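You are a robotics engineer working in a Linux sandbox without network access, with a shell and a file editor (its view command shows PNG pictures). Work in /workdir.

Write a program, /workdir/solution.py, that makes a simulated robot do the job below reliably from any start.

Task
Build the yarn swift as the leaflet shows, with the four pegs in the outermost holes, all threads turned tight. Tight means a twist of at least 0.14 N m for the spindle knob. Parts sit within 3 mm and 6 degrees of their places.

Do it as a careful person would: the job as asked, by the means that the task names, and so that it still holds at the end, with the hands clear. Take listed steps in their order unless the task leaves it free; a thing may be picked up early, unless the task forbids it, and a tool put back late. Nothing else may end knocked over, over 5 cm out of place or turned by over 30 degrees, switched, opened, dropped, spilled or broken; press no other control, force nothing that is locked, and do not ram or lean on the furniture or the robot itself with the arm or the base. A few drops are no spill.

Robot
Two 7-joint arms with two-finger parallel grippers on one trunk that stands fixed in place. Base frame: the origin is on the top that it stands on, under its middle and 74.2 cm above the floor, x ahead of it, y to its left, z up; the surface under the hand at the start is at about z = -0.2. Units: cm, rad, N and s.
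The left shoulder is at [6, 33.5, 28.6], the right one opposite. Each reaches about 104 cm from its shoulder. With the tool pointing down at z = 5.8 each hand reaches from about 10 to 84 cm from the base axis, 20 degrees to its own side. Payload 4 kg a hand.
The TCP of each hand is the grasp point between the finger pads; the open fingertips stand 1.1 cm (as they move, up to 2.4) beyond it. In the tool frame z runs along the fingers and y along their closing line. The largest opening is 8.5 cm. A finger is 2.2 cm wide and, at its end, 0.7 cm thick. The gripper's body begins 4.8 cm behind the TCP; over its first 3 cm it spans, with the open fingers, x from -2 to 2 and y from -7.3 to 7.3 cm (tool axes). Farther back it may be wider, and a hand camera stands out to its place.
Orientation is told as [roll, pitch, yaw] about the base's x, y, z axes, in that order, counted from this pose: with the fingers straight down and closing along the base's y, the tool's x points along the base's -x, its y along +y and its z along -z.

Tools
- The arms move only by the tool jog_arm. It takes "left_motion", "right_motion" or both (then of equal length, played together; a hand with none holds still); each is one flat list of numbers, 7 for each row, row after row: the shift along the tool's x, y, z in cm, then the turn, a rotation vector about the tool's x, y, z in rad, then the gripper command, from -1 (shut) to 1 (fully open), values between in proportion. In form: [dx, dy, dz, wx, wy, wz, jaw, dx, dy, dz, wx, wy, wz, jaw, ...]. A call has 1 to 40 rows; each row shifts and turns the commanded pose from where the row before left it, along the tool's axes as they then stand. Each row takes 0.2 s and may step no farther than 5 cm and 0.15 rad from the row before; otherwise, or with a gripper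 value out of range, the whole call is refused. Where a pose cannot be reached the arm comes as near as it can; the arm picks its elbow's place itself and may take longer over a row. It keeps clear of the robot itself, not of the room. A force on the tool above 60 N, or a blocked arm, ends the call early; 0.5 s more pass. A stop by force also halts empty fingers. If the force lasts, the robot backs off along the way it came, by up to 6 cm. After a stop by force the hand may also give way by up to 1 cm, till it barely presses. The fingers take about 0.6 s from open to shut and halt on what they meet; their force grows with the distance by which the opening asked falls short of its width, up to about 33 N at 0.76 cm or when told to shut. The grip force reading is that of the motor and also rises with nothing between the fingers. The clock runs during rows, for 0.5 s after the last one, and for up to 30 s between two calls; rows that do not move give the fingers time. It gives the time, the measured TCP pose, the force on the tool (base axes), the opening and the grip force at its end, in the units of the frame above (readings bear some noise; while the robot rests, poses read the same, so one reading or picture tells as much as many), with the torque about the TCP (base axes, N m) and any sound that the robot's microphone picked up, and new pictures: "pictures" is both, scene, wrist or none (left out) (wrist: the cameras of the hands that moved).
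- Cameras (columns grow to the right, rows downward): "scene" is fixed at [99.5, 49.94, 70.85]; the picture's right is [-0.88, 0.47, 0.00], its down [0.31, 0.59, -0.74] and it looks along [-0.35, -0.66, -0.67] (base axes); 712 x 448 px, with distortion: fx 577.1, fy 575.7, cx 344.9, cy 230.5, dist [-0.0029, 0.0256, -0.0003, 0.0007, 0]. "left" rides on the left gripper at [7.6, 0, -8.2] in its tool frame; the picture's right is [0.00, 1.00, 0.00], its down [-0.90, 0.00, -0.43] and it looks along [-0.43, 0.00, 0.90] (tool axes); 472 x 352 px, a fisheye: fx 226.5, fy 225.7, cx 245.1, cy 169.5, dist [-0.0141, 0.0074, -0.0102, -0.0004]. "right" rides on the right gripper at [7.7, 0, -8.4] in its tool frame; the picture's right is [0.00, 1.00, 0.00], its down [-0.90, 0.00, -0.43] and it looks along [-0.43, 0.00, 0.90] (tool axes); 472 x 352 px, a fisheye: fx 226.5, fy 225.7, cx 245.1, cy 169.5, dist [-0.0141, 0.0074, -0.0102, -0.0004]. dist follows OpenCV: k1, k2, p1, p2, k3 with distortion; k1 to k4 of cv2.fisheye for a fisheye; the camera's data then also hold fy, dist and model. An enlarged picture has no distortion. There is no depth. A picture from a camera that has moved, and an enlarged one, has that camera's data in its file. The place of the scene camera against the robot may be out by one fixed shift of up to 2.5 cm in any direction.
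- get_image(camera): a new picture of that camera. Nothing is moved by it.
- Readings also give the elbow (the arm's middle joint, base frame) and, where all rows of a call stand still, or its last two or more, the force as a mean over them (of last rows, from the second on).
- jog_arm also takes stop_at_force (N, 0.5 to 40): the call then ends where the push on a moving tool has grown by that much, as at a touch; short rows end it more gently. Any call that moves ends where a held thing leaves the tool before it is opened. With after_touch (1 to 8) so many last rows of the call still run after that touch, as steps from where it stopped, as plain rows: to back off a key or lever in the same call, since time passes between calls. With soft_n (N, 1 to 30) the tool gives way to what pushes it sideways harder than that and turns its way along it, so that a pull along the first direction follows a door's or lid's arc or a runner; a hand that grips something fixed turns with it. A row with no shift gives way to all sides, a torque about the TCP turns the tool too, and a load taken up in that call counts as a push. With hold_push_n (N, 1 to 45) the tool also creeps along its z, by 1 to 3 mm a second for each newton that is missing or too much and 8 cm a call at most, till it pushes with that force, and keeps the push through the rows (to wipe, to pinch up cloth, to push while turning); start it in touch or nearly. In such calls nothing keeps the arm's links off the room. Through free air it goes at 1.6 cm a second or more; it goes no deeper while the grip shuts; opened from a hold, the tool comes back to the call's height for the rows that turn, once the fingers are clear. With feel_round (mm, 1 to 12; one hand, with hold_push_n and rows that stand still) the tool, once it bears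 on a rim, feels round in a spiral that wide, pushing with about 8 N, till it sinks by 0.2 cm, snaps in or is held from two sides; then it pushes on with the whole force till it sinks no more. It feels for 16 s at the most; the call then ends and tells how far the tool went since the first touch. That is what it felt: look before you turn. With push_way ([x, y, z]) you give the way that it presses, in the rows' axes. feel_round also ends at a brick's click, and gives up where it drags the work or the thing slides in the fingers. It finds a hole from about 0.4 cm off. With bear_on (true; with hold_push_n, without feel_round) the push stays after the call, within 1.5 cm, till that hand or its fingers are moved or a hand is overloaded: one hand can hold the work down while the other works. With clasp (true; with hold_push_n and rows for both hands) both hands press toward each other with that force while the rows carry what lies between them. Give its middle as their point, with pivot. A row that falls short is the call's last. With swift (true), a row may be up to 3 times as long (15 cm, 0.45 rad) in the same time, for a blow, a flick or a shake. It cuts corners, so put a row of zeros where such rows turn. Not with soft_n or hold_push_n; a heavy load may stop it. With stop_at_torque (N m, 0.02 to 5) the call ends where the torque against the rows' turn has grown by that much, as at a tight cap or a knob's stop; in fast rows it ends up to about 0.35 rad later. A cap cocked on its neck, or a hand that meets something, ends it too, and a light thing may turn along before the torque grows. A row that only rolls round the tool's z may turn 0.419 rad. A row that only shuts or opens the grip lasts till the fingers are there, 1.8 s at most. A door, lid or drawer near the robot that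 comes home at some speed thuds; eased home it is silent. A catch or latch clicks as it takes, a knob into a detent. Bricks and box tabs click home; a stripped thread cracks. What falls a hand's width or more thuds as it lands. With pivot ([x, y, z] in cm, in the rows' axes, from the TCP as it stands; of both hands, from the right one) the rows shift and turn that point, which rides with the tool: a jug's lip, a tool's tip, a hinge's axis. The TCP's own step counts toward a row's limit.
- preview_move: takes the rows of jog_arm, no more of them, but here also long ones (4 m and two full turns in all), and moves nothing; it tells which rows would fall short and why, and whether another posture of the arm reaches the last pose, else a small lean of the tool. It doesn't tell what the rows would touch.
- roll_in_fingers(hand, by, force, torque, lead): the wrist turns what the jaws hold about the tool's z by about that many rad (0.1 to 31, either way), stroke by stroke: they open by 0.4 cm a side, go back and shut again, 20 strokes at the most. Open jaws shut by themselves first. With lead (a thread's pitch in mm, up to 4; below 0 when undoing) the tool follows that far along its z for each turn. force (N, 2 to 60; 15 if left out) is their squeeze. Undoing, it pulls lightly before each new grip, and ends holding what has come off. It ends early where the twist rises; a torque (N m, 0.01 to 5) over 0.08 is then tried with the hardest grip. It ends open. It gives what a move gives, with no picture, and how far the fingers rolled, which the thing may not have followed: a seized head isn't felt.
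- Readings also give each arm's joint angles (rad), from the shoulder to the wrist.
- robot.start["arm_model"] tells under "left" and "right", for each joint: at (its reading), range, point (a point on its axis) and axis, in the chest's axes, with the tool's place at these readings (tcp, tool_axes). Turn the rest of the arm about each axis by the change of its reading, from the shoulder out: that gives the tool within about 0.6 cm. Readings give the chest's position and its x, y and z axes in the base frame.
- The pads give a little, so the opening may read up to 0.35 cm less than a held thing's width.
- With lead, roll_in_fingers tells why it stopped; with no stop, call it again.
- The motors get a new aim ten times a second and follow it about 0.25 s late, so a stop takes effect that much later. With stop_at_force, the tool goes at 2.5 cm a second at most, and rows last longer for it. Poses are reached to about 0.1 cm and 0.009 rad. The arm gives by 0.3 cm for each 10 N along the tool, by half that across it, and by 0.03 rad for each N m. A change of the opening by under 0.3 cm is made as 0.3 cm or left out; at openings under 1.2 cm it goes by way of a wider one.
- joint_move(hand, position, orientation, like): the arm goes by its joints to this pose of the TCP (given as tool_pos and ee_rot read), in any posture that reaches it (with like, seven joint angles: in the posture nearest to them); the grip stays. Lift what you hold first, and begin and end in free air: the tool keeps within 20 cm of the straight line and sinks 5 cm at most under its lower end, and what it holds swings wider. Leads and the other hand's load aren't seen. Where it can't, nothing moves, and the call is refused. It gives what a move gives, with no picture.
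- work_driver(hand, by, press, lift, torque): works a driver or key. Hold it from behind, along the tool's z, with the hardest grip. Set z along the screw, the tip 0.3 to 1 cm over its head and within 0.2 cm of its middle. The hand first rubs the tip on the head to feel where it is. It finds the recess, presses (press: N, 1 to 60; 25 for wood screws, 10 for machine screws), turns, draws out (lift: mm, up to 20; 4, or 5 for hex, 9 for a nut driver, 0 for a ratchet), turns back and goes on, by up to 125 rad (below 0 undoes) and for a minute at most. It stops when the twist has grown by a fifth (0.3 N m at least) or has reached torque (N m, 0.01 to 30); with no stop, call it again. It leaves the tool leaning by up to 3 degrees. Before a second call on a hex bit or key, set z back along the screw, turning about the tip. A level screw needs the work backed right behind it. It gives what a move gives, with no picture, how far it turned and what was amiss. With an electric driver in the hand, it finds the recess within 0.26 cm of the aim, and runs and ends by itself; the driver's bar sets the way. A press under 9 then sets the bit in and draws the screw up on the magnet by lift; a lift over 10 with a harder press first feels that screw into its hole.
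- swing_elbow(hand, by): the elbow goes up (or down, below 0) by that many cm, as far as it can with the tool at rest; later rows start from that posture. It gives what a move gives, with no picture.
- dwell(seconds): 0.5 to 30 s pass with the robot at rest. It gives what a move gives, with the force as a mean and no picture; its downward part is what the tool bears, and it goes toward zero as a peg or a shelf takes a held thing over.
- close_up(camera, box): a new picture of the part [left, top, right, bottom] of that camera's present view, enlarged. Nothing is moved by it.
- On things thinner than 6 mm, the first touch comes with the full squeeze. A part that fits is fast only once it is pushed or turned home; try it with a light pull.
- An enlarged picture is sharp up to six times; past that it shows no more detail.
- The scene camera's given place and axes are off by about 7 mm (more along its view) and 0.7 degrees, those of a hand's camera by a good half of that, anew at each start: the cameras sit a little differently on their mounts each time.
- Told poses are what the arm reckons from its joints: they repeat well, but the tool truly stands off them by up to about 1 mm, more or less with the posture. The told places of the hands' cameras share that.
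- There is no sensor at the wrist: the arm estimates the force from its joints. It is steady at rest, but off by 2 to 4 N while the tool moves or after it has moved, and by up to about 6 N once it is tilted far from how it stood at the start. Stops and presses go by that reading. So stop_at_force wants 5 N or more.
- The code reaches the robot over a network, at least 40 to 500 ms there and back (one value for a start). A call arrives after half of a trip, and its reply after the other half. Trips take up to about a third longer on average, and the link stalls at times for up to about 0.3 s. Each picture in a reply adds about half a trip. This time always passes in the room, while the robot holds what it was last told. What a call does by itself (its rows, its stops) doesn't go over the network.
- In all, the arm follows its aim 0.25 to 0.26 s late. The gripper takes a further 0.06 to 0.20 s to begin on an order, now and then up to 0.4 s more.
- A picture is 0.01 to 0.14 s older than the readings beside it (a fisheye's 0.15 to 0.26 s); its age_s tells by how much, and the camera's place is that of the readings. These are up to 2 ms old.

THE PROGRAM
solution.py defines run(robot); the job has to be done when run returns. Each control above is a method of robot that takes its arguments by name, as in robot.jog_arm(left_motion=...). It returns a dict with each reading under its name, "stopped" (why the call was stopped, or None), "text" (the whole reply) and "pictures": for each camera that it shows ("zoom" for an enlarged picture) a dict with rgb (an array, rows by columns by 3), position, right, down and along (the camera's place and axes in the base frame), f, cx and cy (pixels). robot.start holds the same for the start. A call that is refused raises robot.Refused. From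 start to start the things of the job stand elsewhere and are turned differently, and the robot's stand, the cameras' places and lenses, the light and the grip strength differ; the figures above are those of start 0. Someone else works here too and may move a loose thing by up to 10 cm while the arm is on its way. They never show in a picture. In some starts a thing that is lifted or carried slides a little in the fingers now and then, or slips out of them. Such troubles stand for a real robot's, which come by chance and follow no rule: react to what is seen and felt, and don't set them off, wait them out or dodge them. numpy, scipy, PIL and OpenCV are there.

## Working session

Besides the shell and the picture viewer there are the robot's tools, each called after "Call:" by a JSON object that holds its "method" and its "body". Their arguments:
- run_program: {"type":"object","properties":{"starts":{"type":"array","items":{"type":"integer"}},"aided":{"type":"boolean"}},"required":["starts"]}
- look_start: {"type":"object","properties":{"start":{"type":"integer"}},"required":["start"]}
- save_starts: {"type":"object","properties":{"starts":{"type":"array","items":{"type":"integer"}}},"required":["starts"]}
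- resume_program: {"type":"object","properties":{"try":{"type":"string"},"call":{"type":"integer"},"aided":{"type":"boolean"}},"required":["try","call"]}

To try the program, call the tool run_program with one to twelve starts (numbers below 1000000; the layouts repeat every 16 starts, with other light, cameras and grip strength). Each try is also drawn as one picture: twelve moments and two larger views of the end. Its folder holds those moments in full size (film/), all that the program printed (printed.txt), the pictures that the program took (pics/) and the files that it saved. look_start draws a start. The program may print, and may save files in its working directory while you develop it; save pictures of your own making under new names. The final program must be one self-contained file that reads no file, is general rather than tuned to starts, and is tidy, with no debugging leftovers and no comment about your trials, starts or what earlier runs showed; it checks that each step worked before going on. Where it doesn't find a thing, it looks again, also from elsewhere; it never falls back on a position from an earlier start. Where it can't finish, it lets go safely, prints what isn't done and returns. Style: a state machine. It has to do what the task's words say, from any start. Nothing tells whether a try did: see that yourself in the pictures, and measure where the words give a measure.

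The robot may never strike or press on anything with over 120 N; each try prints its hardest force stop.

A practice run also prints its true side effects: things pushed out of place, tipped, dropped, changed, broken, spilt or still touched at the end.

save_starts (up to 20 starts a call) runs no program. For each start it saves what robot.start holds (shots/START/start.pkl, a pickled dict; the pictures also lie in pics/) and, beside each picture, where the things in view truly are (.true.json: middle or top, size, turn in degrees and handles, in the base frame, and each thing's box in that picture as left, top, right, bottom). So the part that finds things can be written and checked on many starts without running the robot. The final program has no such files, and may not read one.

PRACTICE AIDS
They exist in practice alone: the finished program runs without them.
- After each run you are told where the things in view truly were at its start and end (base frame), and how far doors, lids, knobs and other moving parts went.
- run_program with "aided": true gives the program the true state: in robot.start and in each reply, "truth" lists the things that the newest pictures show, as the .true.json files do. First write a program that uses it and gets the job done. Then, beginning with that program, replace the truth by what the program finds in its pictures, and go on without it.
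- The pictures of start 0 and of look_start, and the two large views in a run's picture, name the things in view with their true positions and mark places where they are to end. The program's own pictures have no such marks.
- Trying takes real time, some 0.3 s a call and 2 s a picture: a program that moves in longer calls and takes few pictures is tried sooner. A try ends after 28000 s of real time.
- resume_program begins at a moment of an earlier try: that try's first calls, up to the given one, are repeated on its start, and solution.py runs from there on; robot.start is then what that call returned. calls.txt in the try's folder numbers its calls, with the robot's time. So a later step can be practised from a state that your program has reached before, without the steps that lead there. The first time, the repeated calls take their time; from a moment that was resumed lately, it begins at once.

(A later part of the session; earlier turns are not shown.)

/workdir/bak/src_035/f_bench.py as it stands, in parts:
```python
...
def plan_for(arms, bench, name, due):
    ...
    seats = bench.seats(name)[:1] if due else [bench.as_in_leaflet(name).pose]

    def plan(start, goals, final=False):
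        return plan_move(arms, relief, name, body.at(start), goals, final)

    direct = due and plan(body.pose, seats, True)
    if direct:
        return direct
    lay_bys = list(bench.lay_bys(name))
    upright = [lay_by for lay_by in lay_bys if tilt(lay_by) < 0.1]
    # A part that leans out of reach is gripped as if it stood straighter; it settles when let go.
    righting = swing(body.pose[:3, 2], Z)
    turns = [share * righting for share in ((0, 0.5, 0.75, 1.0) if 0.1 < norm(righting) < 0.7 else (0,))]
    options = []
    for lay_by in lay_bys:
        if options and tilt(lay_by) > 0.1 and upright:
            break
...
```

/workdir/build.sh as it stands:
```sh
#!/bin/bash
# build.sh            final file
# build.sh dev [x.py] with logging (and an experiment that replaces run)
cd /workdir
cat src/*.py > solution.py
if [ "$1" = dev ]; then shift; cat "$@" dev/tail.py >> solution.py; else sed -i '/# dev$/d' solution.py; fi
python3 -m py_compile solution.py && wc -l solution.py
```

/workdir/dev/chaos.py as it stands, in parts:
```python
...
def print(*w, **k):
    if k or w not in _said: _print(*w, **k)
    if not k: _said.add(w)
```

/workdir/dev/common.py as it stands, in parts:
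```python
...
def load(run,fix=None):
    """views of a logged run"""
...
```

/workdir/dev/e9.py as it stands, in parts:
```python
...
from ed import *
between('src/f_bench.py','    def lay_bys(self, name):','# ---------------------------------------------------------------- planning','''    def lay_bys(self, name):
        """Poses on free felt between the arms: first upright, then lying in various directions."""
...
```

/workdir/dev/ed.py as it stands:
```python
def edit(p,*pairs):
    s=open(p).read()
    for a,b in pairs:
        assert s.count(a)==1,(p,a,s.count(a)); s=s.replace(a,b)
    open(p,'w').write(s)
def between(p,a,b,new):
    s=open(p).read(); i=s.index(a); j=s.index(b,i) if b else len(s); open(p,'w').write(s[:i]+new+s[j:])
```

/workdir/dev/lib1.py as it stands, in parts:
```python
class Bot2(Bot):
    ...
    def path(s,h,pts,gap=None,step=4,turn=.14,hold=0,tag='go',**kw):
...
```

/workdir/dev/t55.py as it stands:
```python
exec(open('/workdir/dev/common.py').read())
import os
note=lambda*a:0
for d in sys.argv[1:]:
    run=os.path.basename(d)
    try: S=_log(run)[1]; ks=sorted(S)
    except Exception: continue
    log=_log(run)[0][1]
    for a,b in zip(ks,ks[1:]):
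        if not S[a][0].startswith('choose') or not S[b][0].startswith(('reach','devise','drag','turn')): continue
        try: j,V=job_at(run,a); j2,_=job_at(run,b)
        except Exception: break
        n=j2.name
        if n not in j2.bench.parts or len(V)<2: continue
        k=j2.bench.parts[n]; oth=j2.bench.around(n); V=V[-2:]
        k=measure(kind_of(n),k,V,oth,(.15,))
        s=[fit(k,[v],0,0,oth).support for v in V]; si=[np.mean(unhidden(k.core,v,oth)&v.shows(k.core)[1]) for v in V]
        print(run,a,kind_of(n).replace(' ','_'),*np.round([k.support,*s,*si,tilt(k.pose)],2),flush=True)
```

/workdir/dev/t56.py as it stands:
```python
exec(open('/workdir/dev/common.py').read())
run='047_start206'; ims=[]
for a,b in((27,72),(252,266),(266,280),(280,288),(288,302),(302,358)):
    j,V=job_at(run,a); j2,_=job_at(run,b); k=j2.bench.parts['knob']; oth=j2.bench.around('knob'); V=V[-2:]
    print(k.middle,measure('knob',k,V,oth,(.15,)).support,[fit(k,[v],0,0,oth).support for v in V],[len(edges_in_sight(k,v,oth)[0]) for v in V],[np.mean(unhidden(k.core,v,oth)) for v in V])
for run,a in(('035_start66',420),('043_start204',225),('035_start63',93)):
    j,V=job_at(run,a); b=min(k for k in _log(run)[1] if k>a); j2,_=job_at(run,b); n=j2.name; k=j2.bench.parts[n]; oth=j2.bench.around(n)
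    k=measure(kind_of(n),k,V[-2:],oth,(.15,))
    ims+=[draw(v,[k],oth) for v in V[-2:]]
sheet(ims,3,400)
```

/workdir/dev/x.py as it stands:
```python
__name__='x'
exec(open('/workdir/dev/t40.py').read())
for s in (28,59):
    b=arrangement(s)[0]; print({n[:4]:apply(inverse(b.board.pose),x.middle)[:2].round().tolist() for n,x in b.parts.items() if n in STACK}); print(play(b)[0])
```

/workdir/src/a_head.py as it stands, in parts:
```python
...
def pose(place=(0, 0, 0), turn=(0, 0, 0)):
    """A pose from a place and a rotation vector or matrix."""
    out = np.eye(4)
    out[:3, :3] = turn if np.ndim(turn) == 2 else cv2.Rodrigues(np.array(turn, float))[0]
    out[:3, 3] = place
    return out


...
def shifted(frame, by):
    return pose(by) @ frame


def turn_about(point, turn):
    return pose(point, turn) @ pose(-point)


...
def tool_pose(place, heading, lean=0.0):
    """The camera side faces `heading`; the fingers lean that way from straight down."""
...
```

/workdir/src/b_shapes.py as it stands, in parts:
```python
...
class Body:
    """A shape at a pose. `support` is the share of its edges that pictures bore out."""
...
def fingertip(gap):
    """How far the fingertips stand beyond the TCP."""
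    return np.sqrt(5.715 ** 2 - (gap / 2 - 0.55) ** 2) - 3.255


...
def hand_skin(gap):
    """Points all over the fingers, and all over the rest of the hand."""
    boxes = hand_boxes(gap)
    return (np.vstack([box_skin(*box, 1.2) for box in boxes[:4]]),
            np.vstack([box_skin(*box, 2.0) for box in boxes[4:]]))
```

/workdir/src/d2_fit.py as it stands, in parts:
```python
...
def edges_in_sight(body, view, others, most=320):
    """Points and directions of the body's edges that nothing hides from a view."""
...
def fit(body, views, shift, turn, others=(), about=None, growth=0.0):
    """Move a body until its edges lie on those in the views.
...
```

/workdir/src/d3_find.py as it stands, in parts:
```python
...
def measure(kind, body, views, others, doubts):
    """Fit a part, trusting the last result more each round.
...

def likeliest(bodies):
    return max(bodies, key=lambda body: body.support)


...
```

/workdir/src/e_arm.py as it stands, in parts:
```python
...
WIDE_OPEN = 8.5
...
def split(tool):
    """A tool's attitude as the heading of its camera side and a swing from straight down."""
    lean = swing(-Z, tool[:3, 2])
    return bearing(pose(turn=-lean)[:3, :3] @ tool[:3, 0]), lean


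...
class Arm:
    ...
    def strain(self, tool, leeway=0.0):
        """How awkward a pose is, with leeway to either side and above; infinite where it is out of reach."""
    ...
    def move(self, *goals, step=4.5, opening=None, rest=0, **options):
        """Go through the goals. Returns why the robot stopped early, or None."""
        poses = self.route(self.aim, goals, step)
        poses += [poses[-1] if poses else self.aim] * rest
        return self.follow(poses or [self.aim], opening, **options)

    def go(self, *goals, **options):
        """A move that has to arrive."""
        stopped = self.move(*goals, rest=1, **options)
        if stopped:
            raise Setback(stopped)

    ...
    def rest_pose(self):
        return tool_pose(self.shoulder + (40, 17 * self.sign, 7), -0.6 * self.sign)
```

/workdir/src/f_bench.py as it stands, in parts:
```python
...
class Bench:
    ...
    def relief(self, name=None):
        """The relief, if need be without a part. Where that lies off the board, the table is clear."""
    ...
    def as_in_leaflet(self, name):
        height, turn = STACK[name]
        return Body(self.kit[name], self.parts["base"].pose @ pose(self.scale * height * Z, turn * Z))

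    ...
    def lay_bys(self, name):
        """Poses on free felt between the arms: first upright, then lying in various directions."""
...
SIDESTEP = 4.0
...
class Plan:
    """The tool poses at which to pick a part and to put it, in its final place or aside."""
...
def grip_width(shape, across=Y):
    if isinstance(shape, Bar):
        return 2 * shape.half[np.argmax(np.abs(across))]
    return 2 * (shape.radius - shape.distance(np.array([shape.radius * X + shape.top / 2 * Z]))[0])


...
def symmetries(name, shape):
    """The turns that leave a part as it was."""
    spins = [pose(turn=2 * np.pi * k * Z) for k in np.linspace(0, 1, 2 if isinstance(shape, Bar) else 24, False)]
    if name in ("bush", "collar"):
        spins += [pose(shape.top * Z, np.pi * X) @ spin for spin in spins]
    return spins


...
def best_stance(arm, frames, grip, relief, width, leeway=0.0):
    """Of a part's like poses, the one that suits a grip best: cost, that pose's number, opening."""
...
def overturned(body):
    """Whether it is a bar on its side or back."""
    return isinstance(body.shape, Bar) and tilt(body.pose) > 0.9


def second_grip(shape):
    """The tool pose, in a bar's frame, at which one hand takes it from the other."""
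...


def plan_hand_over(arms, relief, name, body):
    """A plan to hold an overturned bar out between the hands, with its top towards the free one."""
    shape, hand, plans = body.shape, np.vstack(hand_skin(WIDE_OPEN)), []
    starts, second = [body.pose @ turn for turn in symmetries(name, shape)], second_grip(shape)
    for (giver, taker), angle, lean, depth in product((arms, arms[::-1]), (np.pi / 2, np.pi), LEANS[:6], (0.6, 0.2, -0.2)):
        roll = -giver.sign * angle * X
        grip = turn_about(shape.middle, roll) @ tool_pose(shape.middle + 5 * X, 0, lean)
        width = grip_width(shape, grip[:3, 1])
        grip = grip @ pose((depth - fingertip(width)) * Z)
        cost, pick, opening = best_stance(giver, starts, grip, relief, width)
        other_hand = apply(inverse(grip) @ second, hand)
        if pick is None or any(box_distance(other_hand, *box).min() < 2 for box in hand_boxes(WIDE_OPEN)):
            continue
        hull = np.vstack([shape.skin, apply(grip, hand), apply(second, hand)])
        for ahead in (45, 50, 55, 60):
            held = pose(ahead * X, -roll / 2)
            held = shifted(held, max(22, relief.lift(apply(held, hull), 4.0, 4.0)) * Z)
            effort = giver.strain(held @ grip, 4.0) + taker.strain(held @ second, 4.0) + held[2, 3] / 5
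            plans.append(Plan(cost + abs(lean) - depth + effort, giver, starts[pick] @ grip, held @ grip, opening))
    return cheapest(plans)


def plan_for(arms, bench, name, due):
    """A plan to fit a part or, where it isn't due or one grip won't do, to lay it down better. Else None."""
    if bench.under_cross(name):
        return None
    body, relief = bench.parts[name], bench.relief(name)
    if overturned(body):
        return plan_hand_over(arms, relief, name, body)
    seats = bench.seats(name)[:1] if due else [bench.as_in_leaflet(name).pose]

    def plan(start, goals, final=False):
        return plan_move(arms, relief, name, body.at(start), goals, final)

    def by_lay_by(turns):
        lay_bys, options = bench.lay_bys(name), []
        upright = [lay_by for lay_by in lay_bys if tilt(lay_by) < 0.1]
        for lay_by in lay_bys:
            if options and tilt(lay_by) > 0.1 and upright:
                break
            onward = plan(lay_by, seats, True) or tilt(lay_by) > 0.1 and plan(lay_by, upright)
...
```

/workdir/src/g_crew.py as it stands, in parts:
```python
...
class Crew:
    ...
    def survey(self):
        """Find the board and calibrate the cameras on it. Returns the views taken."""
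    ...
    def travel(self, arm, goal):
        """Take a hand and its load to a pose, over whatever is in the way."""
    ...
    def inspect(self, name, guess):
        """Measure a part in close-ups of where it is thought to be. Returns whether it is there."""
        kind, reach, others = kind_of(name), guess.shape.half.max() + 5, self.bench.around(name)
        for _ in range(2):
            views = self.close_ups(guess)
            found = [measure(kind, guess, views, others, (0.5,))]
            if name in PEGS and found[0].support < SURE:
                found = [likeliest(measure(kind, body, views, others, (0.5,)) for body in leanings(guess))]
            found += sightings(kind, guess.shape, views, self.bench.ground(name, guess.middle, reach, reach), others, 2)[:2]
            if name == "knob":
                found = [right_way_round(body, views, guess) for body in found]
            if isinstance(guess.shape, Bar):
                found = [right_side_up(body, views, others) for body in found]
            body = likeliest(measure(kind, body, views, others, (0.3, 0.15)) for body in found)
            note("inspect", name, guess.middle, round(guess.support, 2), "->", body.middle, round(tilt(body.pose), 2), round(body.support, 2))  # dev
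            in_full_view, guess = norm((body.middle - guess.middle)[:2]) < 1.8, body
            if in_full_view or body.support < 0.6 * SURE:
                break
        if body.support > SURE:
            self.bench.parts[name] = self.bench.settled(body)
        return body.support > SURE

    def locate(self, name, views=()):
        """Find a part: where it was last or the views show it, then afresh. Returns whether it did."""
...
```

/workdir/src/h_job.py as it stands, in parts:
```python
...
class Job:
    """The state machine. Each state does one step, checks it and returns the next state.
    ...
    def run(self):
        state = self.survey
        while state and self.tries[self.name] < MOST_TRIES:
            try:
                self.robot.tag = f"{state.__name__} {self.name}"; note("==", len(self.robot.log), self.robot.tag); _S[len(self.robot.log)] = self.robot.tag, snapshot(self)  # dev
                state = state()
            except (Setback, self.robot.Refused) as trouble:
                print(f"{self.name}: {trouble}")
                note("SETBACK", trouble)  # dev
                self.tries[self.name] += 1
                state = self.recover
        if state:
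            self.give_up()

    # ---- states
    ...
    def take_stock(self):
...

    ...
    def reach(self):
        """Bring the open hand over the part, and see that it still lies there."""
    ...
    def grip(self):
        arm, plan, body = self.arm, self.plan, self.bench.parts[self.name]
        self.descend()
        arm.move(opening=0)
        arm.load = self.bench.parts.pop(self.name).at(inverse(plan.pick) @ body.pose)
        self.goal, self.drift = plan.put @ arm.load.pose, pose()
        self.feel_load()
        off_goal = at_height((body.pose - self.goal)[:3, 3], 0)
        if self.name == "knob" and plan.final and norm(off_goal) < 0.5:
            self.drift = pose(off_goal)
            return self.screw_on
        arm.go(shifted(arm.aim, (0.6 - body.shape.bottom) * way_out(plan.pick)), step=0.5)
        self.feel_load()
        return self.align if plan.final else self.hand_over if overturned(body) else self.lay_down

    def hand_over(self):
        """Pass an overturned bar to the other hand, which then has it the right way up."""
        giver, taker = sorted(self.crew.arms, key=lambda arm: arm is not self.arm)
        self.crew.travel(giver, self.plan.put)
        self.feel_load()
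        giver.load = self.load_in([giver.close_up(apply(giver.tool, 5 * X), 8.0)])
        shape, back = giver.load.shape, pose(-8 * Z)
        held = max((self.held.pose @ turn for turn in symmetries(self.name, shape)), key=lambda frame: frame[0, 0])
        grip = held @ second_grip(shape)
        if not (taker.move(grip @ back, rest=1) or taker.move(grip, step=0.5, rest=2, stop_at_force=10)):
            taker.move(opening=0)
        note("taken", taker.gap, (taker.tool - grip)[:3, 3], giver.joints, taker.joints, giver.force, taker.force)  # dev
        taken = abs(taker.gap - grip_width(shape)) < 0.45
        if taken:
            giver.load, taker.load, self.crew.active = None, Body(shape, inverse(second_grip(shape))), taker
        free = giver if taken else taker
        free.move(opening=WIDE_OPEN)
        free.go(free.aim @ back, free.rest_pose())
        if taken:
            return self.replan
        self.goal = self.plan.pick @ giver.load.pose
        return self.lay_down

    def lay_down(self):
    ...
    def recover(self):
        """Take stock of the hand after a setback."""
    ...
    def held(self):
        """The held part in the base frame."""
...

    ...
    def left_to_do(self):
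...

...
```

View /workdir/v/a.png

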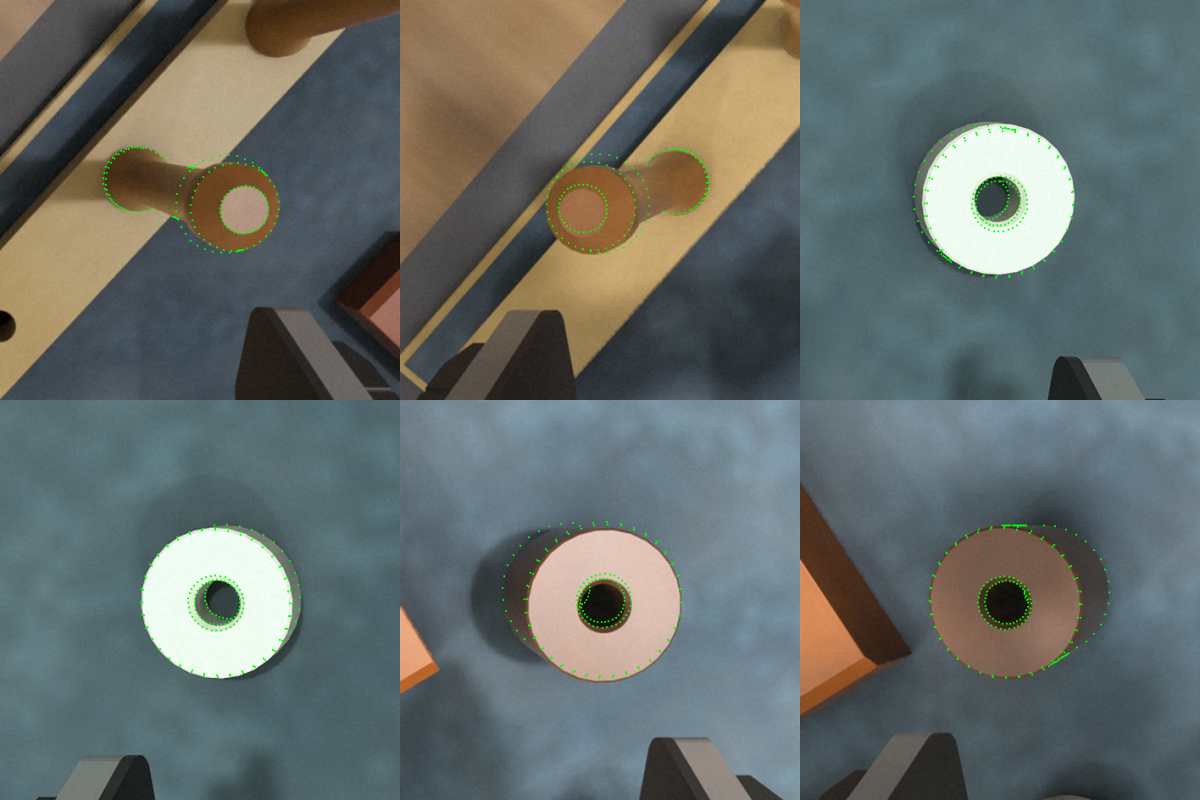

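```bash
cd /workdir && export OMP_NUM_THREADS=1 OPENBLAS_NUM_THREADS=1 && sed -i 's/fit(k,\[v\],0,0,oth)/fit(k,[v],0.1,0,oth)/' dev/t55.py dev/t56.py && python3 dev/t56.py | sed 's/np.float64//g' | cut -c1-140
ls -d runs/03[3-6]* runs/043* runs/047* | xargs -P 2 -n 3 python3 dev/t55.py > v/t55.txt 2>&1; wc -l v/t55.txt
python3 - <<'EOF'
import numpy as np
L=[l.split() for l in open('/workdir/v/t55.txt') if len(l.split())==9]
L.sort(key=lambda l:min(map(float,l[4:6])))
for l in L[:10]: print(*l)
L.sort(key=lambda l:min(map(float,l[6:8])))
for l in L[:6]: print(*l)
EOF
```

```text
[47.028 23.743  4.116] 0.32708071242936815 [(0.5011597331960004), (0.14029181855612716)] [94, 48] [(0.8807339449541285), (0.3027522935779816
[46.317 23.062  3.526] 0.4590519360395486 [(0.6682073845335007), (0.13292703725140176)] [79, 48] [(1.0), (0.6422018348623854)]
[46.31  23.065  3.676] 0.45244878647332204 [(0.6657835344861092), (0.09532399281573936)] [79, 51] [(1.0), (0.6513761467889908)]
[46.822 23.858  3.554] 0.3469086545938706 [(0.37287673158985063), (0.1649857765537518)] [99, 38] [(0.8899082568807339), (0.1926605504587156)
[46.326 23.052  3.614] 0.4983290412359711 [(0.6940845611745464), (0.1469269046180247)] [107, 45] [(1.0), (0.6238532110091743)]
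[ 73.863 -27.738   1.626] 0.5082173050163982 [(0.5238281948969622), (0.4913805828978018)] [90, 90] [(1.0), (1.0)]
351 v/t55.txt
047_start206 104 cross_foot 0.25 0.19 0.35 1.0 1.0 0.11
036_start76 84 cross_foot 0.31 0.27 0.33 1.0 0.92 0.31
035_start64 84 cross_foot 0.3 0.3 0.36 1.0 1.0 0.32
036_start87 60 cross_foot 0.35 0.39 0.34 1.0 1.0 0.07
035_start65 61 cross_foot 0.39 0.4 0.35 1.0 1.0 0.01
036_start75 177 pale_arm 0.44 0.49 0.35 1.0 1.0 0.07
035_start72 61 cross_foot 0.34 0.36 0.36 1.0 1.0 0.33
036_start77 177 pale_arm 0.43 0.47 0.36 1.0 1.0 0.05
043_start204 83 cross_foot 0.46 0.52 0.37 0.77 1.0 0.34
035_start66 172 dark_arm 0.36 0.4 0.38 0.95 1.0 0.07
043_start900004 159 dark_arm 0.62 0.64 0.59 1.0 0.61 0.04
035_start69 160 pale_arm 0.65 0.66 0.63 1.0 0.61 0.02
035_start67 159 pale_arm 0.73 0.75 0.74 1.0 0.61 0.02
035_start66 202 pale_arm 0.54 0.56 0.55 1.0 0.63 0.01
035_start63 123 dark_arm 0.57 0.59 0.55 1.0 0.64 0.05
043_start204 63 dark_arm 0.47 0.52 0.5 0.66 1.0 0.03
```

```bash
cd /workdir && python3 - <<'EOF'
import sys; sys.path.insert(0,'dev')
from ed import edit
edit('src/d3_find.py',('''def likeliest(bodies):''','''def cross_checked(body, views, others):
    """The edges of other things may look like a part from one side, so each view has to bear it out."""
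    for view in views:
        if len(edges_in_sight(body, view, others)[0]) > 30:
            body.support = min(body.support, 1.6 * fit(body, [view], 0.1, 0, others).support)
    return body


def likeliest(bodies):'''))
edit('src/g_crew.py',('''            body = likeliest(measure(kind, body, views, others, (0.3, 0.15)) for body in found)
''','''            found = [measure(kind, body, views, others, (0.3, 0.15)) for body in found]
            body = likeliest(cross_checked(body, views, others) for body in found)
'''))
edit('src/f_bench.py',
('''def plan_hand_over(arms, relief, name, body):
    """A plan to hold an overturned bar out between the hands, with its top towards the free one."""
    shape, hand, plans = body.shape, np.vstack(hand_skin(WIDE_OPEN)), []
    starts, second = [body.pose @ turn for turn in symmetries(name, shape)], second_grip(shape)
''','''def plan_hand_over(arms, relief, name, body, goals, final):
    """A plan to hold an overturned bar out, with its top towards a hand that can take it to one of the goals."""
    shape, hand, plans = body.shape, np.vstack(hand_skin(WIDE_OPEN)), []
    starts, second = [body.pose @ turn for turn in symmetries(name, shape)], second_grip(shape)
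    ends = [goal @ turn for goal in goals for turn in symmetries(name, shape)]
    onward = {arm: min(9, best_stance(arm, ends, second, relief, grip_width(shape), SIDESTEP)[0]) for arm in arms}
'''),
('''            effort = giver.strain(held @ grip, 4.0) + taker.strain(held @ second, 4.0) + held[2, 3] / 5
            plans.append(Plan(cost + abs(lean) - depth + effort, giver, starts[pick] @ grip, held @ grip, opening))
''','''            effort = giver.strain(held @ grip, 4.0) + taker.strain(held @ second, 4.0) + onward[taker] + held[2, 3] / 5
            plans.append(Plan(cost + abs(lean) - depth + effort, giver, starts[pick] @ grip, held @ grip, opening, final))
'''),
('''    if overturned(body):
        return plan_hand_over(arms, relief, name, body)
    seats = bench.seats(name)[:1] if due else [bench.as_in_leaflet(name).pose]
''','''    seats = bench.seats(name)[:1] if due else [bench.as_in_leaflet(name).pose]
    if overturned(body):
        return plan_hand_over(arms, relief, name, body, seats * due + bench.lay_bys(name), due)
'''))
edit('src/h_job.py',
('''        return self.align if plan.final else self.hand_over if overturned(body) else self.lay_down
''','''        return self.hand_over if overturned(body) else self.align if plan.final else self.lay_down
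'''))
EOF
cat dev/t52.py
```

```text
"""hand-over plans for overturned bars"""
exec(open('/workdir/dev/common.py').read())
import os
note=lambda*a:0
for d in sorted(glob.glob('runs/03[56]_*'))[:17]:
    run=os.path.basename(d); j,_=job_at(run,steps(run,'choose')[0]); out=[]
    for n in ('cross foot','dark arm','pale arm'):
        b0=j.bench.parts[n]
        for a in (np.pi,np.pi/2,-np.pi/2):
            b=b0.turned(a*b0.pose[:3,0]); j.bench.parts[n]=b.at(shifted(b.pose,.75*(a!=np.pi)*Z))
            p=plan_for(j.crew.arms,j.bench,n,True); out.append(f'{p.arm.side[0]}{p.cost:.0f}@{p.put[0,3]:.0f},{p.put[2,3]:.0f}' if p else 'NONE')
        j.bench.parts[n]=b0
    print(run[9:],*out)
```

```bash
cd /workdir && python3 - <<'EOF'
import sys; sys.path.insert(0,'dev')
from ed import edit
edit('src/f_bench.py',
('name, body, goals, final):\n    """A plan to hold','name, body, goals):\n    """A plan to hold'),
('held @ grip, opening, final))','held @ grip, opening))'),
('bench.lay_bys(name), due)','bench.lay_bys(name))'))
edit('src/h_job.py',
('''        return self.hand_over if overturned(body) else self.align if plan.final else self.lay_down
''','''        return self.align if plan.final else self.hand_over if overturned(body) else self.lay_down
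'''),
('''        if taken:
            return self.replan
''','''        self.tries[self.name] += 1
        if taken:
            self.plan.final = self.name == self.left_to_do()[0]
            return self.replan
'''))
EOF
export OMP_NUM_THREADS=1 OPENBLAS_NUM_THREADS=1; time python3 dev/t52.py
```

```text
62 r4@65,22 r4@60,24 r4@60,24 r4@65,22 r4@65,24 r4@65,24 r4@65,22 r4@65,24 r4@65,24
63 r4@65,22 r4@60,24 r4@60,24 r4@65,22 r4@60,24 r4@60,24 l4@65,22 l4@60,24 r5@60,24
64 NONE NONE NONE r4@65,22 r4@60,24 r4@60,24 r7@65,22 r6@60,24 r5@60,24
65 r4@65,22 r4@60,24 r4@60,24 r4@65,22 r4@60,24 r4@60,24 r4@65,22 r4@60,24 r4@60,24
66 r4@65,22 r4@60,24 r4@60,24 l5@65,22 r4@65,24 l5@65,24 l4@65,22 r4@65,24 l4@65,24
67 r4@65,22 r4@60,24 r4@60,24 r4@65,22 r4@65,24 r4@65,24 l4@65,22 r4@65,24 l4@65,24
68 r4@65,22 r4@60,24 r4@60,24 r4@65,22 r4@60,24 r4@60,24 l4@65,22 l4@60,24 r4@60,24
69 r4@65,22 r4@60,24 r4@60,24 r4@65,22 r4@65,24 r4@65,24 l4@65,22 r4@65,24 l4@65,24
70 r4@65,22 r5@65,24 r4@60,24 r4@65,22 r4@65,24 r4@65,24 r4@65,22 r5@65,24 r4@65,24
71 r5@65,22 r4@60,24 r5@65,24 r4@65,22 r4@60,24 r4@60,24 r4@65,22 r4@60,24 r4@60,24
72 NONE NONE NONE r4@65,22 r4@65,24 r4@65,24 l5@65,22 l4@65,24 l4@65,24
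74 r4@65,22 r4@60,24 r4@60,24 r6@65,22 r5@65,24 r5@65,24 r6@65,22 r5@65,24 l5@65,24
105 r7@51,22 r6@56,24 NONE r4@65,22 r4@60,24 r4@60,24 r4@65,22 r4@60,24 r4@60,24
75 r4@65,22 r4@60,24 r4@60,24 l5@65,22 l4@60,24 r5@60,24 r4@65,22 r4@60,24 r4@60,24
76 NONE NONE NONE r4@65,22 l4@65,24 r4@60,24 r4@65,22 r4@60,24 r4@60,24
77 r4@65,22 r4@60,24 r4@60,24 r4@65,22 r4@60,24 r4@60,24 r4@65,22 r4@60,24 r4@60,24
80 NONE NONE NONE r4@65,22 r4@60,24 r4@60,24 r7@65,22 r6@60,24 r5@60,24
real	1m16.465s
user	1m15.675s
sys	0m0.717s
```

```bash
cd /workdir && cat > dev/x4.py <<'EOF'

def tip(j, name, angle):
    j.name = name; j.crew.locate(name); b = j.bench; body = b.parts[name]; shape = body.shape; relief = b.relief(name); opts = []
    for giver, taker in (j.crew.arms, j.crew.arms[::-1]):
        roll = -giver.sign * angle * X; w = grip_width(shape)
        grip = tool_pose(shape.middle + 5 * X + (fingertip(w) - .5) * Z, 0)
        second = turn_about(shape.middle, -roll) @ tool_pose(shape.middle - 5 * X, 0); w2 = grip_width(shape, second[:3, 1]); second = second @ pose((.5 - fingertip(w2)) * Z)
        starts = [body.pose @ t for t in symmetries(name, shape)]
        ends = [shifted(s @ turn_about(shape.middle, roll), (.75 * (angle < 3) + .05) * Z) for s in starts]
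        c1, k1, o1 = best_stance(giver, starts, grip, relief, w); c2, k2, o2 = best_stance(taker, ends, second, relief, w2)
        if c1 + c2 < np.inf: opts.append((c1 + c2, giver, taker, starts[k1], ends[k2], grip, second, pose((58, 0, 24), roll / 2), o1, o2))
    if not opts: print('cannot tip', name); return
    _, giver, taker, s, e, grip, second, held, o1, o2 = min(opts, key=lambda o: o[0])
    j.plan = Plan(0, giver, s @ grip, held @ grip, o1); j.reach(); j.grip(); j.crew.travel(giver, j.plan.put)
    back = pose(-8 * Z); taker.go(held @ second @ back); taker.go(held @ second, step=.5); taker.move(opening=0)
    giver.load, taker.load, j.crew.active = None, Body(shape, inverse(second)), taker
    giver.move(opening=WIDE_OPEN); giver.go(giver.aim @ back, giver.rest_pose())
    j.goal, j.plan.opening = e, o2; j.lay_down(); j.tries.clear()
    j.bench.parts[name] = body
    print('tipped', name, angle)
def run(robot):
    j = Job(robot); j.survey(); j.take_stock()
    k = int(robot.start['left_tool_pos'][0] * 100) % 2
    for n, a in zip(('cross foot', 'dark arm', 'pale arm'), ((np.pi / 2, np.pi, np.pi / 2), (np.pi, np.pi / 2, np.pi))[k]):
        try: tip(j, n, a)
        except Setback as e:
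            print('tip failed', n, e); j.recover()
    j.survey = j.choose; j.run()
EOF
./build.sh dev dev/x4.py; python3 - <<'EOF'
import pickle,glob
for s in (62,63,65,66,67,68,69,70,71,72,74,75):
    f=glob.glob(f'/workdir/runs/03[56]_start{s}/log.pkl')[0]; st,_=pickle.load(open(f,'rb')); print(s,int(st['left_tool_pos'][0]*100)%2)
EOF
```

```text
2113 solution.py
62 0
63 0
65 0
66 0
67 0
68 1
69 1
70 0
71 1
72 0
74 1
75 1
```

Call:
{"method": "run_program", "body": {"starts": [66,67,69,75], "aided": true}}

```text
start 66: the program ran to its end; ended at 1369 s after 695 calls; force stops 0; side effects: none; picture: runs/048_start66/film.png
truly, at the start (base frame, cm): cross foot middle [67.6, -18.8, 1.1], turned 92.0 degrees; spacer bush middle [53.0, -23.0, 1.4], turned 92.0 degrees; dark swift arm middle [53.4, 5.9, 1.1], turned 85.0 degrees; pale swift arm middle [46.0, -12.6, 1.1], turned 85.0 degrees; nylon collar middle [64.6, 7.2, 0.6], turned 50.0 degrees; yarn peg middle [71.4, 39.5, 5.8], turned 85.0 degrees; yarn peg middle [64.8, 40.0, 5.8], turned 85.0 degrees; yarn peg middle [58.3, 40.5, 5.8], turned 85.0 degrees; yarn peg middle [51.7, 41.1, 5.8], turned 85.0 degrees; spindle knob middle [59.2, -13.2, 1.2], turned -66.0 degrees; yarn swift leaflet middle [22.7, -3.9, 12.0], turned 77.0 degrees; yarn swift project board middle [58.8, 5.3, 0.6], turned 85.0 degrees; swift base middle [59.9, 19.4, 4.4], turned 85.0 degrees; duster middle [45.6, 62.4, 0.7], its own corners [[51.2, 59.9, 0.4], [51.3, 68.1, -0.8], [37.1, 56.5, -0.8], [41.7, 48.9, -0.6]], 32% lying open
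truly, at the end (base frame, cm): cross foot middle [60.1, 19.2, 1.1], turned -6.0 degrees; spacer bush middle [60.1, 19.2, 3.3], turned 153.0 degrees; dark swift arm middle [60.1, 19.2, 5.6], turned -53.0 degrees; pale swift arm middle [60.1, 19.2, 5.6], turned -143.0 degrees; nylon collar middle [60.1, 19.2, 7.0], turned 49.0 degrees; yarn peg middle [49.9, 32.7, 10.3], turned 112.0 degrees; yarn peg middle [73.6, 29.5, 10.3], turned 30.0 degrees; yarn peg middle [46.5, 8.9, 10.3], turned -23.0 degrees; yarn peg middle [70.3, 5.7, 10.3], turned 81.0 degrees; spindle knob middle [60.1, 19.2, 8.7], turned 148.0 degrees; purple band t-shirt middle [35.5, -52.6, 3.5], its own corners (two of the hem, then the upper outer ends) [[48.6, -53.7, -0.4], [34.6, -55.0, -0.7], [46.8, -41.2, -0.7], [42.9, -59.6, -0.7]], the middle of its top edge [23.0, -48.7, -0.3], 13% lying open; duster middle [45.6, 62.4, 0.7], its own corners [[51.2, 59.9, 0.4], [51.3, 68.1, -0.8], [37.1, 56.5, -0.8], [41.7, 48.9, -0.6]], 32% lying open
cannot tip cross foot
tipped dark arm 3.141592653589793
tipped pale arm 1.5707963267948966
pale arm: it doesn't sit right
The swift is built.
real 2207 cpu 189 calls 695 from 2832

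start 67: the program ran to its end; ended at 1206 s after 596 calls; force stops 0; side effects: none; picture: runs/048_start67/film.png
truly, at the start (base frame, cm): cross foot middle [68.8, -16.7, 0.9], turned 87.0 degrees; spacer bush middle [60.3, -7.8, 1.3], turned 76.0 degrees; dark swift arm middle [54.5, -10.9, 0.9], turned 87.0 degrees; pale swift arm middle [47.5, -10.6, 0.9], turned 87.0 degrees; nylon collar middle [60.2, -1.5, 0.5], turned 123.0 degrees; yarn peg middle [71.2, 42.1, 5.6], turned 87.0 degrees; yarn peg middle [64.6, 42.4, 5.6], turned 87.0 degrees; yarn peg middle [58.0, 42.8, 5.6], turned 87.0 degrees; yarn peg middle [51.5, 43.1, 5.6], turned 87.0 degrees; spindle knob middle [61.1, -23.2, 1.0], turned -4.0 degrees; yarn swift leaflet middle [25.7, -4.8, 13.1], turned 80.0 degrees; swift base middle [60.3, 21.8, 4.3], turned 87.0 degrees; yarn swift project board middle [59.7, 7.7, 0.5], turned 87.0 degrees
truly, at the end (base frame, cm): cross foot middle [60.6, 21.8, 0.9], turned -3.0 degrees; spacer bush middle [60.5, 21.8, 3.2], turned 0.0 degrees; dark swift arm middle [60.6, 21.8, 5.4], turned 131.0 degrees; pale swift arm middle [60.6, 21.8, 5.4], turned -139.0 degrees; nylon collar middle [60.6, 21.8, 6.8], turned 132.0 degrees; yarn peg middle [49.5, 34.7, 10.1], turned 41.0 degrees; yarn peg middle [73.3, 32.9, 10.1], turned 56.0 degrees; yarn peg middle [47.7, 10.8, 10.1], turned -19.0 degrees; yarn peg middle [71.6, 9.0, 10.1], turned 11.0 degrees; spindle knob middle [60.6, 21.8, 8.5], turned 79.0 degrees; purple band t-shirt middle [38.3, -50.9, 3.4], its own corners (two of the hem, then the upper outer ends) [[51.4, -51.6, -0.5], [37.5, -53.3, -0.8], [49.2, -39.1, -0.8], [45.9, -57.7, -0.8]], the middle of its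 top edge [25.7, -47.4, -0.4], 13% lying open; duster middle [44.7, 64.4, 0.6], its own corners [[50.4, 62.1, 0.3], [50.2, 70.3, -0.9], [36.3, 58.2, -0.9], [41.2, 50.8, -0.7]], 32% lying open
cannot tip cross foot
tipped dark arm 3.141592653589793
tipped pale arm 1.5707963267948966
The swift is built.
real 1851 cpu 154 calls 596 from 2831

start 69: the program ran to its end; ended at 1432 s after 688 calls; force stops 0; side effects: none; picture: runs/048_start69/film.png
truly, at the start (base frame, cm): cross foot middle [69.6, -15.5, 1.4], turned 90.0 degrees; spacer bush middle [70.4, 7.1, 1.8], turned -141.0 degrees; dark swift arm middle [54.5, -10.1, 1.4], turned 90.0 degrees; pale swift arm middle [47.2, -10.1, 1.4], turned 90.0 degrees; nylon collar middle [64.2, 1.9, 0.9], turned -111.0 degrees; yarn peg middle [69.2, 45.6, 6.3], turned 90.0 degrees; yarn peg middle [62.4, 45.6, 6.3], turned 90.0 degrees; yarn peg middle [55.6, 45.6, 6.3], turned 90.0 degrees; yarn peg middle [48.7, 45.6, 6.3], turned 90.0 degrees; spindle knob middle [74.4, -1.9, 1.5], turned 146.0 degrees; purple band t-shirt middle [40.2, -50.1, 3.8], its own corners (two of the hem, then the upper outer ends) [[53.3, -50.2, -0.1], [39.5, -52.6, -0.4], [50.6, -37.9, -0.5], [48.2, -56.6, -0.5]], the middle of its top edge [27.4, -47.2, -0.1], 13% lying open; swift base middle [58.9, 24.0, 4.9], turned 90.0 degrees; duster middle [41.4, 65.3, 0.9], its own corners [[47.2, 63.3, 0.7], [46.6, 71.4, -0.5], [33.3, 58.8, -0.5], [38.5, 51.6, -0.3]], 32% lying open; yarn swift project board middle [58.9, 9.3, 0.9], turned 90.0 degrees
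truly, at the end (base frame, cm): cross foot middle [59.2, 24.0, 1.4], turned -1.0 degrees; dark swift arm middle [59.2, 24.0, 5.1], turned -47.0 degrees; pale swift arm middle [59.2, 24.0, 6.0], turned -137.0 degrees; nylon collar middle [59.2, 24.0, 7.5], turned -115.0 degrees; yarn peg middle [47.1, 36.8, 10.0], turned 44.0 degrees; yarn peg middle [71.9, 36.1, 10.9], turned 104.0 degrees; yarn peg middle [46.4, 12.0, 10.9], turned 59.0 degrees; yarn peg middle [71.2, 11.2, 10.0], turned 14.0 degrees; spindle knob middle [59.2, 24.0, 9.3], turned 100.0 degrees; purple band t-shirt middle [40.2, -50.1, 3.8], its own corners (two of the hem, then the upper outer ends) [[53.3, -50.2, -0.1], [39.5, -52.6, -0.4], [50.6, -37.9, -0.5], [48.2, -56.6, -0.5]], the middle of its top edge [27.4, -47.2, -0.1], 13% lying open; duster middle [41.4, 65.3, 0.9], its own corners [[47.2, 63.3, 0.7], [46.6, 71.4, -0.5], [33.3, 58.8, -0.5], [38.5, 51.6, -0.3]], 32% lying open; swift base middle [59.2, 24.0, 4.9], turned 88.0 degrees
cannot tip cross foot
tipped dark arm 1.5707963267948966
tipped pale arm 3.141592653589793
pale arm: stopped in row 4 (left hand): the held thing left the tool; the commanded pose is now the measured one
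The swift is built.
real 2187 cpu 184 calls 688 from 2832

start 75: the program ran to its end; ended at 1175 s after 601 calls; force stops 0; side effects: wj amp knob tipped; wj amp knob on the floor; picture: runs/048_start75/film.png
truly, at the start (base frame, cm): cross foot middle [69.0, -27.5, 1.1], turned 95.0 degrees; spacer bush middle [63.3, -25.4, 1.5], turned 112.0 degrees; dark swift arm middle [50.7, -5.9, 1.1], turned -84.0 degrees; pale swift arm middle [46.4, -24.3, 1.1], turned 95.0 degrees; nylon collar middle [72.8, -15.0, 0.7], turned 158.0 degrees; yarn peg middle [62.8, 32.7, 6.0], turned 95.0 degrees; yarn peg middle [56.1, 32.1, 6.0], turned 95.0 degrees; yarn peg middle [49.4, 31.4, 6.0], turned 95.0 degrees; yarn peg middle [42.7, 30.8, 6.0], turned 95.0 degrees; spindle knob middle [61.3, -15.5, 1.2], turned 126.0 degrees; yarn swift leaflet middle [25.9, -23.8, 12.3], turned 103.0 degrees; swift base middle [54.8, 10.4, 4.6], turned 95.0 degrees; yarn swift project board middle [56.1, -4.0, 0.7], turned 95.0 degrees; duster middle [33.3, 50.0, 0.7], its own corners [[39.3, 48.5, 0.4], [37.9, 56.6, -0.7], [25.9, 42.7, -0.7], [31.8, 36.1, -0.5]], 32% lying open
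truly, at the end (base frame, cm): cross foot middle [55.0, 10.4, 1.1], turned 5.0 degrees; spacer bush middle [55.0, 10.4, 3.5], turned -173.0 degrees; dark swift arm middle [55.0, 10.4, 5.8], turned -40.0 degrees; pale swift arm middle [55.0, 10.4, 5.8], turned 50.0 degrees; nylon collar middle [55.0, 10.4, 7.2], turned 173.0 degrees; yarn peg middle [41.7, 21.6, 10.6], turned 140.0 degrees; yarn peg middle [66.2, 23.8, 10.6], turned 125.0 degrees; yarn peg middle [43.8, -2.8, 10.6], turned -25.0 degrees; yarn peg middle [68.3, -0.7, 10.6], turned 20.0 degrees; spindle knob middle [55.0, 10.4, 8.9], turned 117.0 degrees; purple band t-shirt middle [43.3, -65.0, 3.6], its own corners (two of the hem, then the upper outer ends) [[56.3, -63.8, -0.3], [42.8, -67.5, -0.6], [52.4, -51.8, -0.7], [51.8, -70.6, -0.7]], the middle of its top edge [30.3, -63.3, -0.3], 13% lying open; duster middle [33.3, 50.0, 0.7], its own corners [[39.3, 48.5, 0.4], [37.9, 56.6, -0.7], [25.9, 42.7, -0.7], [31.8, 36.1, -0.5]], 32% lying open; yarn swift leaflet middle [25.9, -23.8, 12.3], turned 103.0 degrees
cannot tip cross foot
tipped dark arm 1.5707963267948966
tipped pale arm 3.141592653589793
The swift is built.
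real 1962 cpu 172 calls 601 from 2843
```

```bash
cd /workdir && grep -v "^bore\|^swift\|^elbow" runs/048_start69/notes.txt | awk '/check bush/{f=1} f{print} /devise pale arm/{exit}' | cut -c1-170; echo; grep -v "^bore\|^swift\|^elbow" runs/048_start66/notes.txt | awk '/check dark/{f=1} f{print} /devise collar/{exit}' | cut -c1-170
```

```text
== 192 check bush
host [ 0.081  0.029 -0.067] [-0.    0.    0.01] 0.48
check [ 0.043 -0.003  0.06 ] 1.0 0.55
== 197 choose bush
inspect collar [67.093  9.505  0.941] 0.0 -> [67.144  9.552  0.883] 0.01 0.51
== 205 devise collar
plan collar 0 left False 2.8 [67.144  9.552  3.13 ] [62.421  0.331  3.13 ]
== 205 reach collar
reach [0.005 0.017 0.   ] 0.54
== 208 grip collar
== 212 lay_down collar
load [-0.054  0.072  0.098] [ 0.    -0.018 -0.   ] 0.46
== 217 choose collar
notch [0.09 0.36 0.28 0.26]
notch []
notch []
inspect dark arm [ 54.371 -10.233   1.428] 0.0 -> [ 54.125 -11.231   2.012] 1.4 0.26
notch []
notch []
notch []
inspect dark arm [ 54.388 -10.478   2.195] 0.72 -> [ 54.344 -10.475   1.851] 1.59 0.34
== 232 devise dark arm
plan dark arm 0 right False 4.3 [ 54.382 -15.475   3.694] [65.    -0.616 23.993]
== 232 reach dark arm
reach [-0.051  0.003  0.   ] 0.51
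== 235 grip dark arm
== 239 hand_over dark arm
load [ 0.005  0.066 -0.158] [ 0.002  0.014 -0.001] 0.65
taken 3.53 [ 0.017  0.02  -0.042] [ 0.106  0.819 -0.14   1.136 -0.75   1.133  0.112] [-0.04   0.635 -0.367  1.548 -0.709  0.913  0.208] [2.4 1.5 0.6] [-1.1 -1.1 -0.5]
== 246 replan dark arm
== 250 align dark arm
load [-0.107  0.114 -0.96 ] [-0.    -0.006  0.005] 0.34
load [ 0.002 -0.014 -0.034] [-0.001  0.005 -0.003] 0.32
load [-0.003 -0.006 -0.013] [-0.    -0.002 -0.001] 0.32
host [-0.014  0.05  -0.16 ] [-0.     0.    -0.002] 0.52
tip [-0.005  0.003  0.   ]
== 254 enter dark arm
enter depth 0.92 [-0.013 -0.053] [ 0.2 -1.5  1.8]
load [ 0.007 -0.068 -0.016] [-0.005  0.012  0.   ] 0.29
net depth 0.84
== 258 lower dark arm
lower [ 0.037 -0.043  0.038] [-1.1  0.1  4. ]
== 260 check dark arm
host [-0.006  0.034 -0.132] [ 0.     0.    -0.002] 0.56
check [ 0.042 -0.001 -0.898] 1.0 0.41
== 265 choose dark arm
notch [0.56 1.08 0.79 0.63]
notch [0.56 1.08 0.79 0.63]
notch [1.08 0.56 0.63 0.87]
inspect pale arm [ 47.15  -10.19    1.428] 0.0 -> [ 47.026 -10.26    1.348] 3.09 0.52
== 273 devise pale arm
```

```bash
cd /workdir && for s in 66 67 75; do echo "#### $s"; grep -v "^bore\|^swift\|^elbow\|^tip\|^host\|^reach" runs/048_start$s/notes.txt | awk '/^== [0-9]+ /{f=(($4=="dark"||$4=="pale"||$3=="choose") && $2>110 && $2<400)} f{print}' | grep "^inspect dark\|^inspect pale\|hand_over\|^load\|^check\|SETBACK\|^lower\|lay_down\|set_down" | sed 's/  */ /g' | cut -c1-110; done; cat runs/03[3-6]*/notes.txt runs/043*/notes.txt | awk '/^== [0-9]+ check/{n=$4} /^check/{print n,$0}' | tr -d '[]' | python3 -c "
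import sys,collections,numpy as np
D=collections.defaultdict(list)
for l in sys.stdin:
    l=l.split()
    if float(l[-1])>.21: D[l[0]].append(float(l[4]))
for n,v in D.items(): print(n,len(v),np.sort(v)[:4],np.sort(v)[-4:])"
```

```text
#### 66
inspect dark arm [53.413 5.782 1.066] 0.0 -> [53.369 5.694 1.129] 3.07 0.6
== 133 hand_over dark arm
load [ 0.021 -0.012 0.027] [-0.008 0.001 0.003] 0.54
== 147 lay_down dark arm
load [-0.37 0.092 0.479] [ 0.006 -0.066 -0. ] 0.57
inspect dark arm [70.277 -1.272 1.066] 0.0 -> [70.248 -1.118 1.049] 0.07 0.39
load [-0.286 0.003 0.542] [ 0.003 -0.062 -0.001] 0.73
load [ 0.019 0.034 -0.022] [ 0.001 -0.003 0.003] 0.64
load [ 0.016 0.015 -0.014] [-0.001 0.003 -0. ] 0.6
load [ 0.001 0.005 -0.064] [-0.004 -0.017 0.002] 0.68
lower [ 0.019 0.012 -0.093] [-0.8 -0.8 0.2]
check [ 0.049 0.019 -0.015] 1.0 0.39
inspect pale arm [ 45.82 -12.704 1.066] 0.0 -> [ 45.821 -12.526 1.909] 1.57 0.33
== 287 hand_over pale arm
load [0.009 0.039 0.189] [0.006 0.005 0.001] 0.6
load [-0.009 0.019 -0.028] [-0. 0.007 -0.003] 0.43
load [-0.101 0.025 -0.031] [ 0. 0.015 -0.003] 0.43
load [-0.185 0.013 0.834] [ 0.005 0.067 -0.019] 0.47
load [ 0.034 -0.011 -0.008] [-0. 0.025 -0.005] 0.51
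lower [0.111 0.005 0.043] [-1.4 0.6 3.4]
check [ 0.03 -0.096 1.032] 1.0 0.44
SETBACK it doesn't sit right
inspect pale arm [59.796 19.299 6.561] 0.44 -> [59.807 19.314 6.552] 3.1 0.46
== 327 hand_over pale arm
load [-0.079 -0.038 -0.028] [ 0. -0.001 0.006] 0.46
== 339 lay_down pale arm
load [ 0.033 0.093 -0.069] [ 0.002 -0.006 -0.004] 0.71
inspect pale arm [45.958 -4.373 1.066] 0.0 -> [45.868 -4.366 1.118] 0.02 0.67
load [-0.011 0.017 0.038] [-0.002 0.002 -0.004] 0.78
load [-0.039 0.047 0.04 ] [ 0.001 0.004 -0.001] 0.79
load [-0.025 0.034 0.042] [-0.001 0.003 -0.003] 0.63
load [0.013 0.026 0.008] [-0. -0.001 0.001] 0.71
lower [ 0.027 -0.037 -0.074] [-1.9 0.7 0.5]
check [ 0.052 -0.082 0.028] 1.0 0.51
#### 67
inspect dark arm [ 54.574 -10.938 0.91 ] 0.0 -> [ 54.53 -10.841 0.96 ] 3.07 0.66
== 199 hand_over dark arm
load [-0.014 0.095 0.047] [ 0.008 -0.001 -0.001] 0.54
load [0.044 0.048 0.168] [-0.003 -0.002 -0. ] 0.58
load [0.046 0.014 0.174] [ 0.001 0.004 -0.002] 0.55
load [0.042 0.031 0.18 ] [ 0. -0.001 -0. ] 0.52
load [-0.021 0.021 -0.05 ] [-0.002 0.002 -0.003] 0.58
lower [-0.029 -0.017 2.029] [-1.4 -1.7 1.8]
lower [0.061 0.033 2.019] [-2.2 -1.3 1.8]
load [ 0.038 -0.003 -0.976] [ 0.003 0.165 -0. ] 0.68
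load [ 0.02 0.01 -0.002] [-0.002 -0.002 0.001] 0.61
load [ 0.011 0.003 -0.001] [0.001 0. 0. ] 0.62
load [ 0.002 -0.002 0.02 ] [ 0. -0. -0.001] 0.58
lower [-0.049 -0.012 -0.02 ] [-1. -1.1 4. ]
check [-0.018 0.009 0.039] 1.0 0.55
inspect pale arm [ 47.422 -10.613 0.91 ] 0.0 -> [ 47.061 -10.677 1.649] 1.41 0.36
== 254 hand_over pale arm
load [0.008 0.091 0.095] [-0.001 0.013 -0.002] 0.67
load [-0.013 -0. 0.264] [ 0.003 0.003 -0.002] 0.83
load [-0.032 0.035 0.306] [ 0.001 0.004 -0.002] 0.76
load [-0.025 0.011 0.281] [ 0.005 0.001 -0.002] 0.68
load [0.017 0.007 0.022] [-0. 0.001 -0.001] 0.72
lower [ 0.049 -0.014 -0.037] [-2.5 -1.6 4.6]
check [ 0.058 -0.02 0.007] 1.0 0.65
#### 75
inspect dark arm [50.635 -5.969 1.173] 0.0 -> [50.227 -5.504 1.772] 1.38 0.23
inspect dark arm [50.656 -6.286 1.944] 0.72 -> [50.814 -5.619 1.848] 1.73 0.26
inspect dark arm [71.053 -4.643 2.922] 0.63 -> [51.643 -5.788 0.695] 2.79 0.22
inspect dark arm [51.643 -5.788 0.695] 0.22 -> [50.567 -5.804 1.657] 1.6 0.32
== 144 hand_over dark arm
load [-0.03 0.058 -0.115] [-0.006 -0.018 -0.006] 0.57
== 155 lay_down dark arm
load [0.184 0.026 0.465] [ 0.004 -0.043 -0.004] 0.71
inspect dark arm [ 54.4 -25.614 1.173] 0.0 -> [ 54.239 -25.693 1.112] 0.08 0.5
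load [-0.34 0.034 0.649] [ 0.004 -0.048 0.003] 0.73
load [ 0.016 -0.02 -0.015] [ 0.002 0.008 -0. ] 0.63
load [ 0.001 -0.013 0.005] [0.005 0.002 0.002] 0.67
load [-0.031 -0.011 -0.057] [-0.004 -0.011 -0.001] 0.7
lower [ 0.039 -0.028 -0.043] [ 1.3 -0.6 2.9]
check [ 0.069 -0.052 -0.018] 1.0 0.33
inspect pale arm [ 46.332 -24.322 1.173] 0.0 -> [ 46.323 -24.286 0.942] 3.12 0.43
== 271 hand_over pale arm
load [-0.055 0.096 0.032] [ 0.005 -0.003 -0. ] 0.5
load [-0.25 0.02 0.647] [ 0.002 -0.077 -0.001] 0.64
load [-0.025 -0.021 0.002] [ 0.001 -0.004 0.001] 0.76
load [-0.018 -0.017 -0.003] [ 0.004 -0.004 0.001] 0.67
load [0.018 0.014 0.025] [-0.005 0.011 -0.002] 0.76
lower [ 0.039 -0.075 -0.027] [ 1.4 -1.5 3.9]
check [ 0.042 -0.062 0.105] 1.0 0.45
peg 114 [-0.185 -0.068 -0.064 -0.058] [0.089 0.203 0.251 0.373]
knob 28 [-0.116 -0.115 -0.1   -0.096] [-0.01  -0.007 -0.006  0.01 ]
cross 27 [-0.132 -0.015 -0.005  0.004] [0.205 0.217 0.22  0.22 ]
bush 27 [0.009 0.01  0.012 0.018] [0.073 0.075 0.075 0.218]
dark 27 [-0.124 -0.119 -0.098 -0.058] [0.134 0.152 0.174 0.271]
pale 27 [-0.032 -0.025 -0.021 -0.02 ] [0.092 0.096 0.111 0.143]
collar 27 [0.005 0.005 0.008 0.015] [0.073 0.073 0.08  0.127]
```

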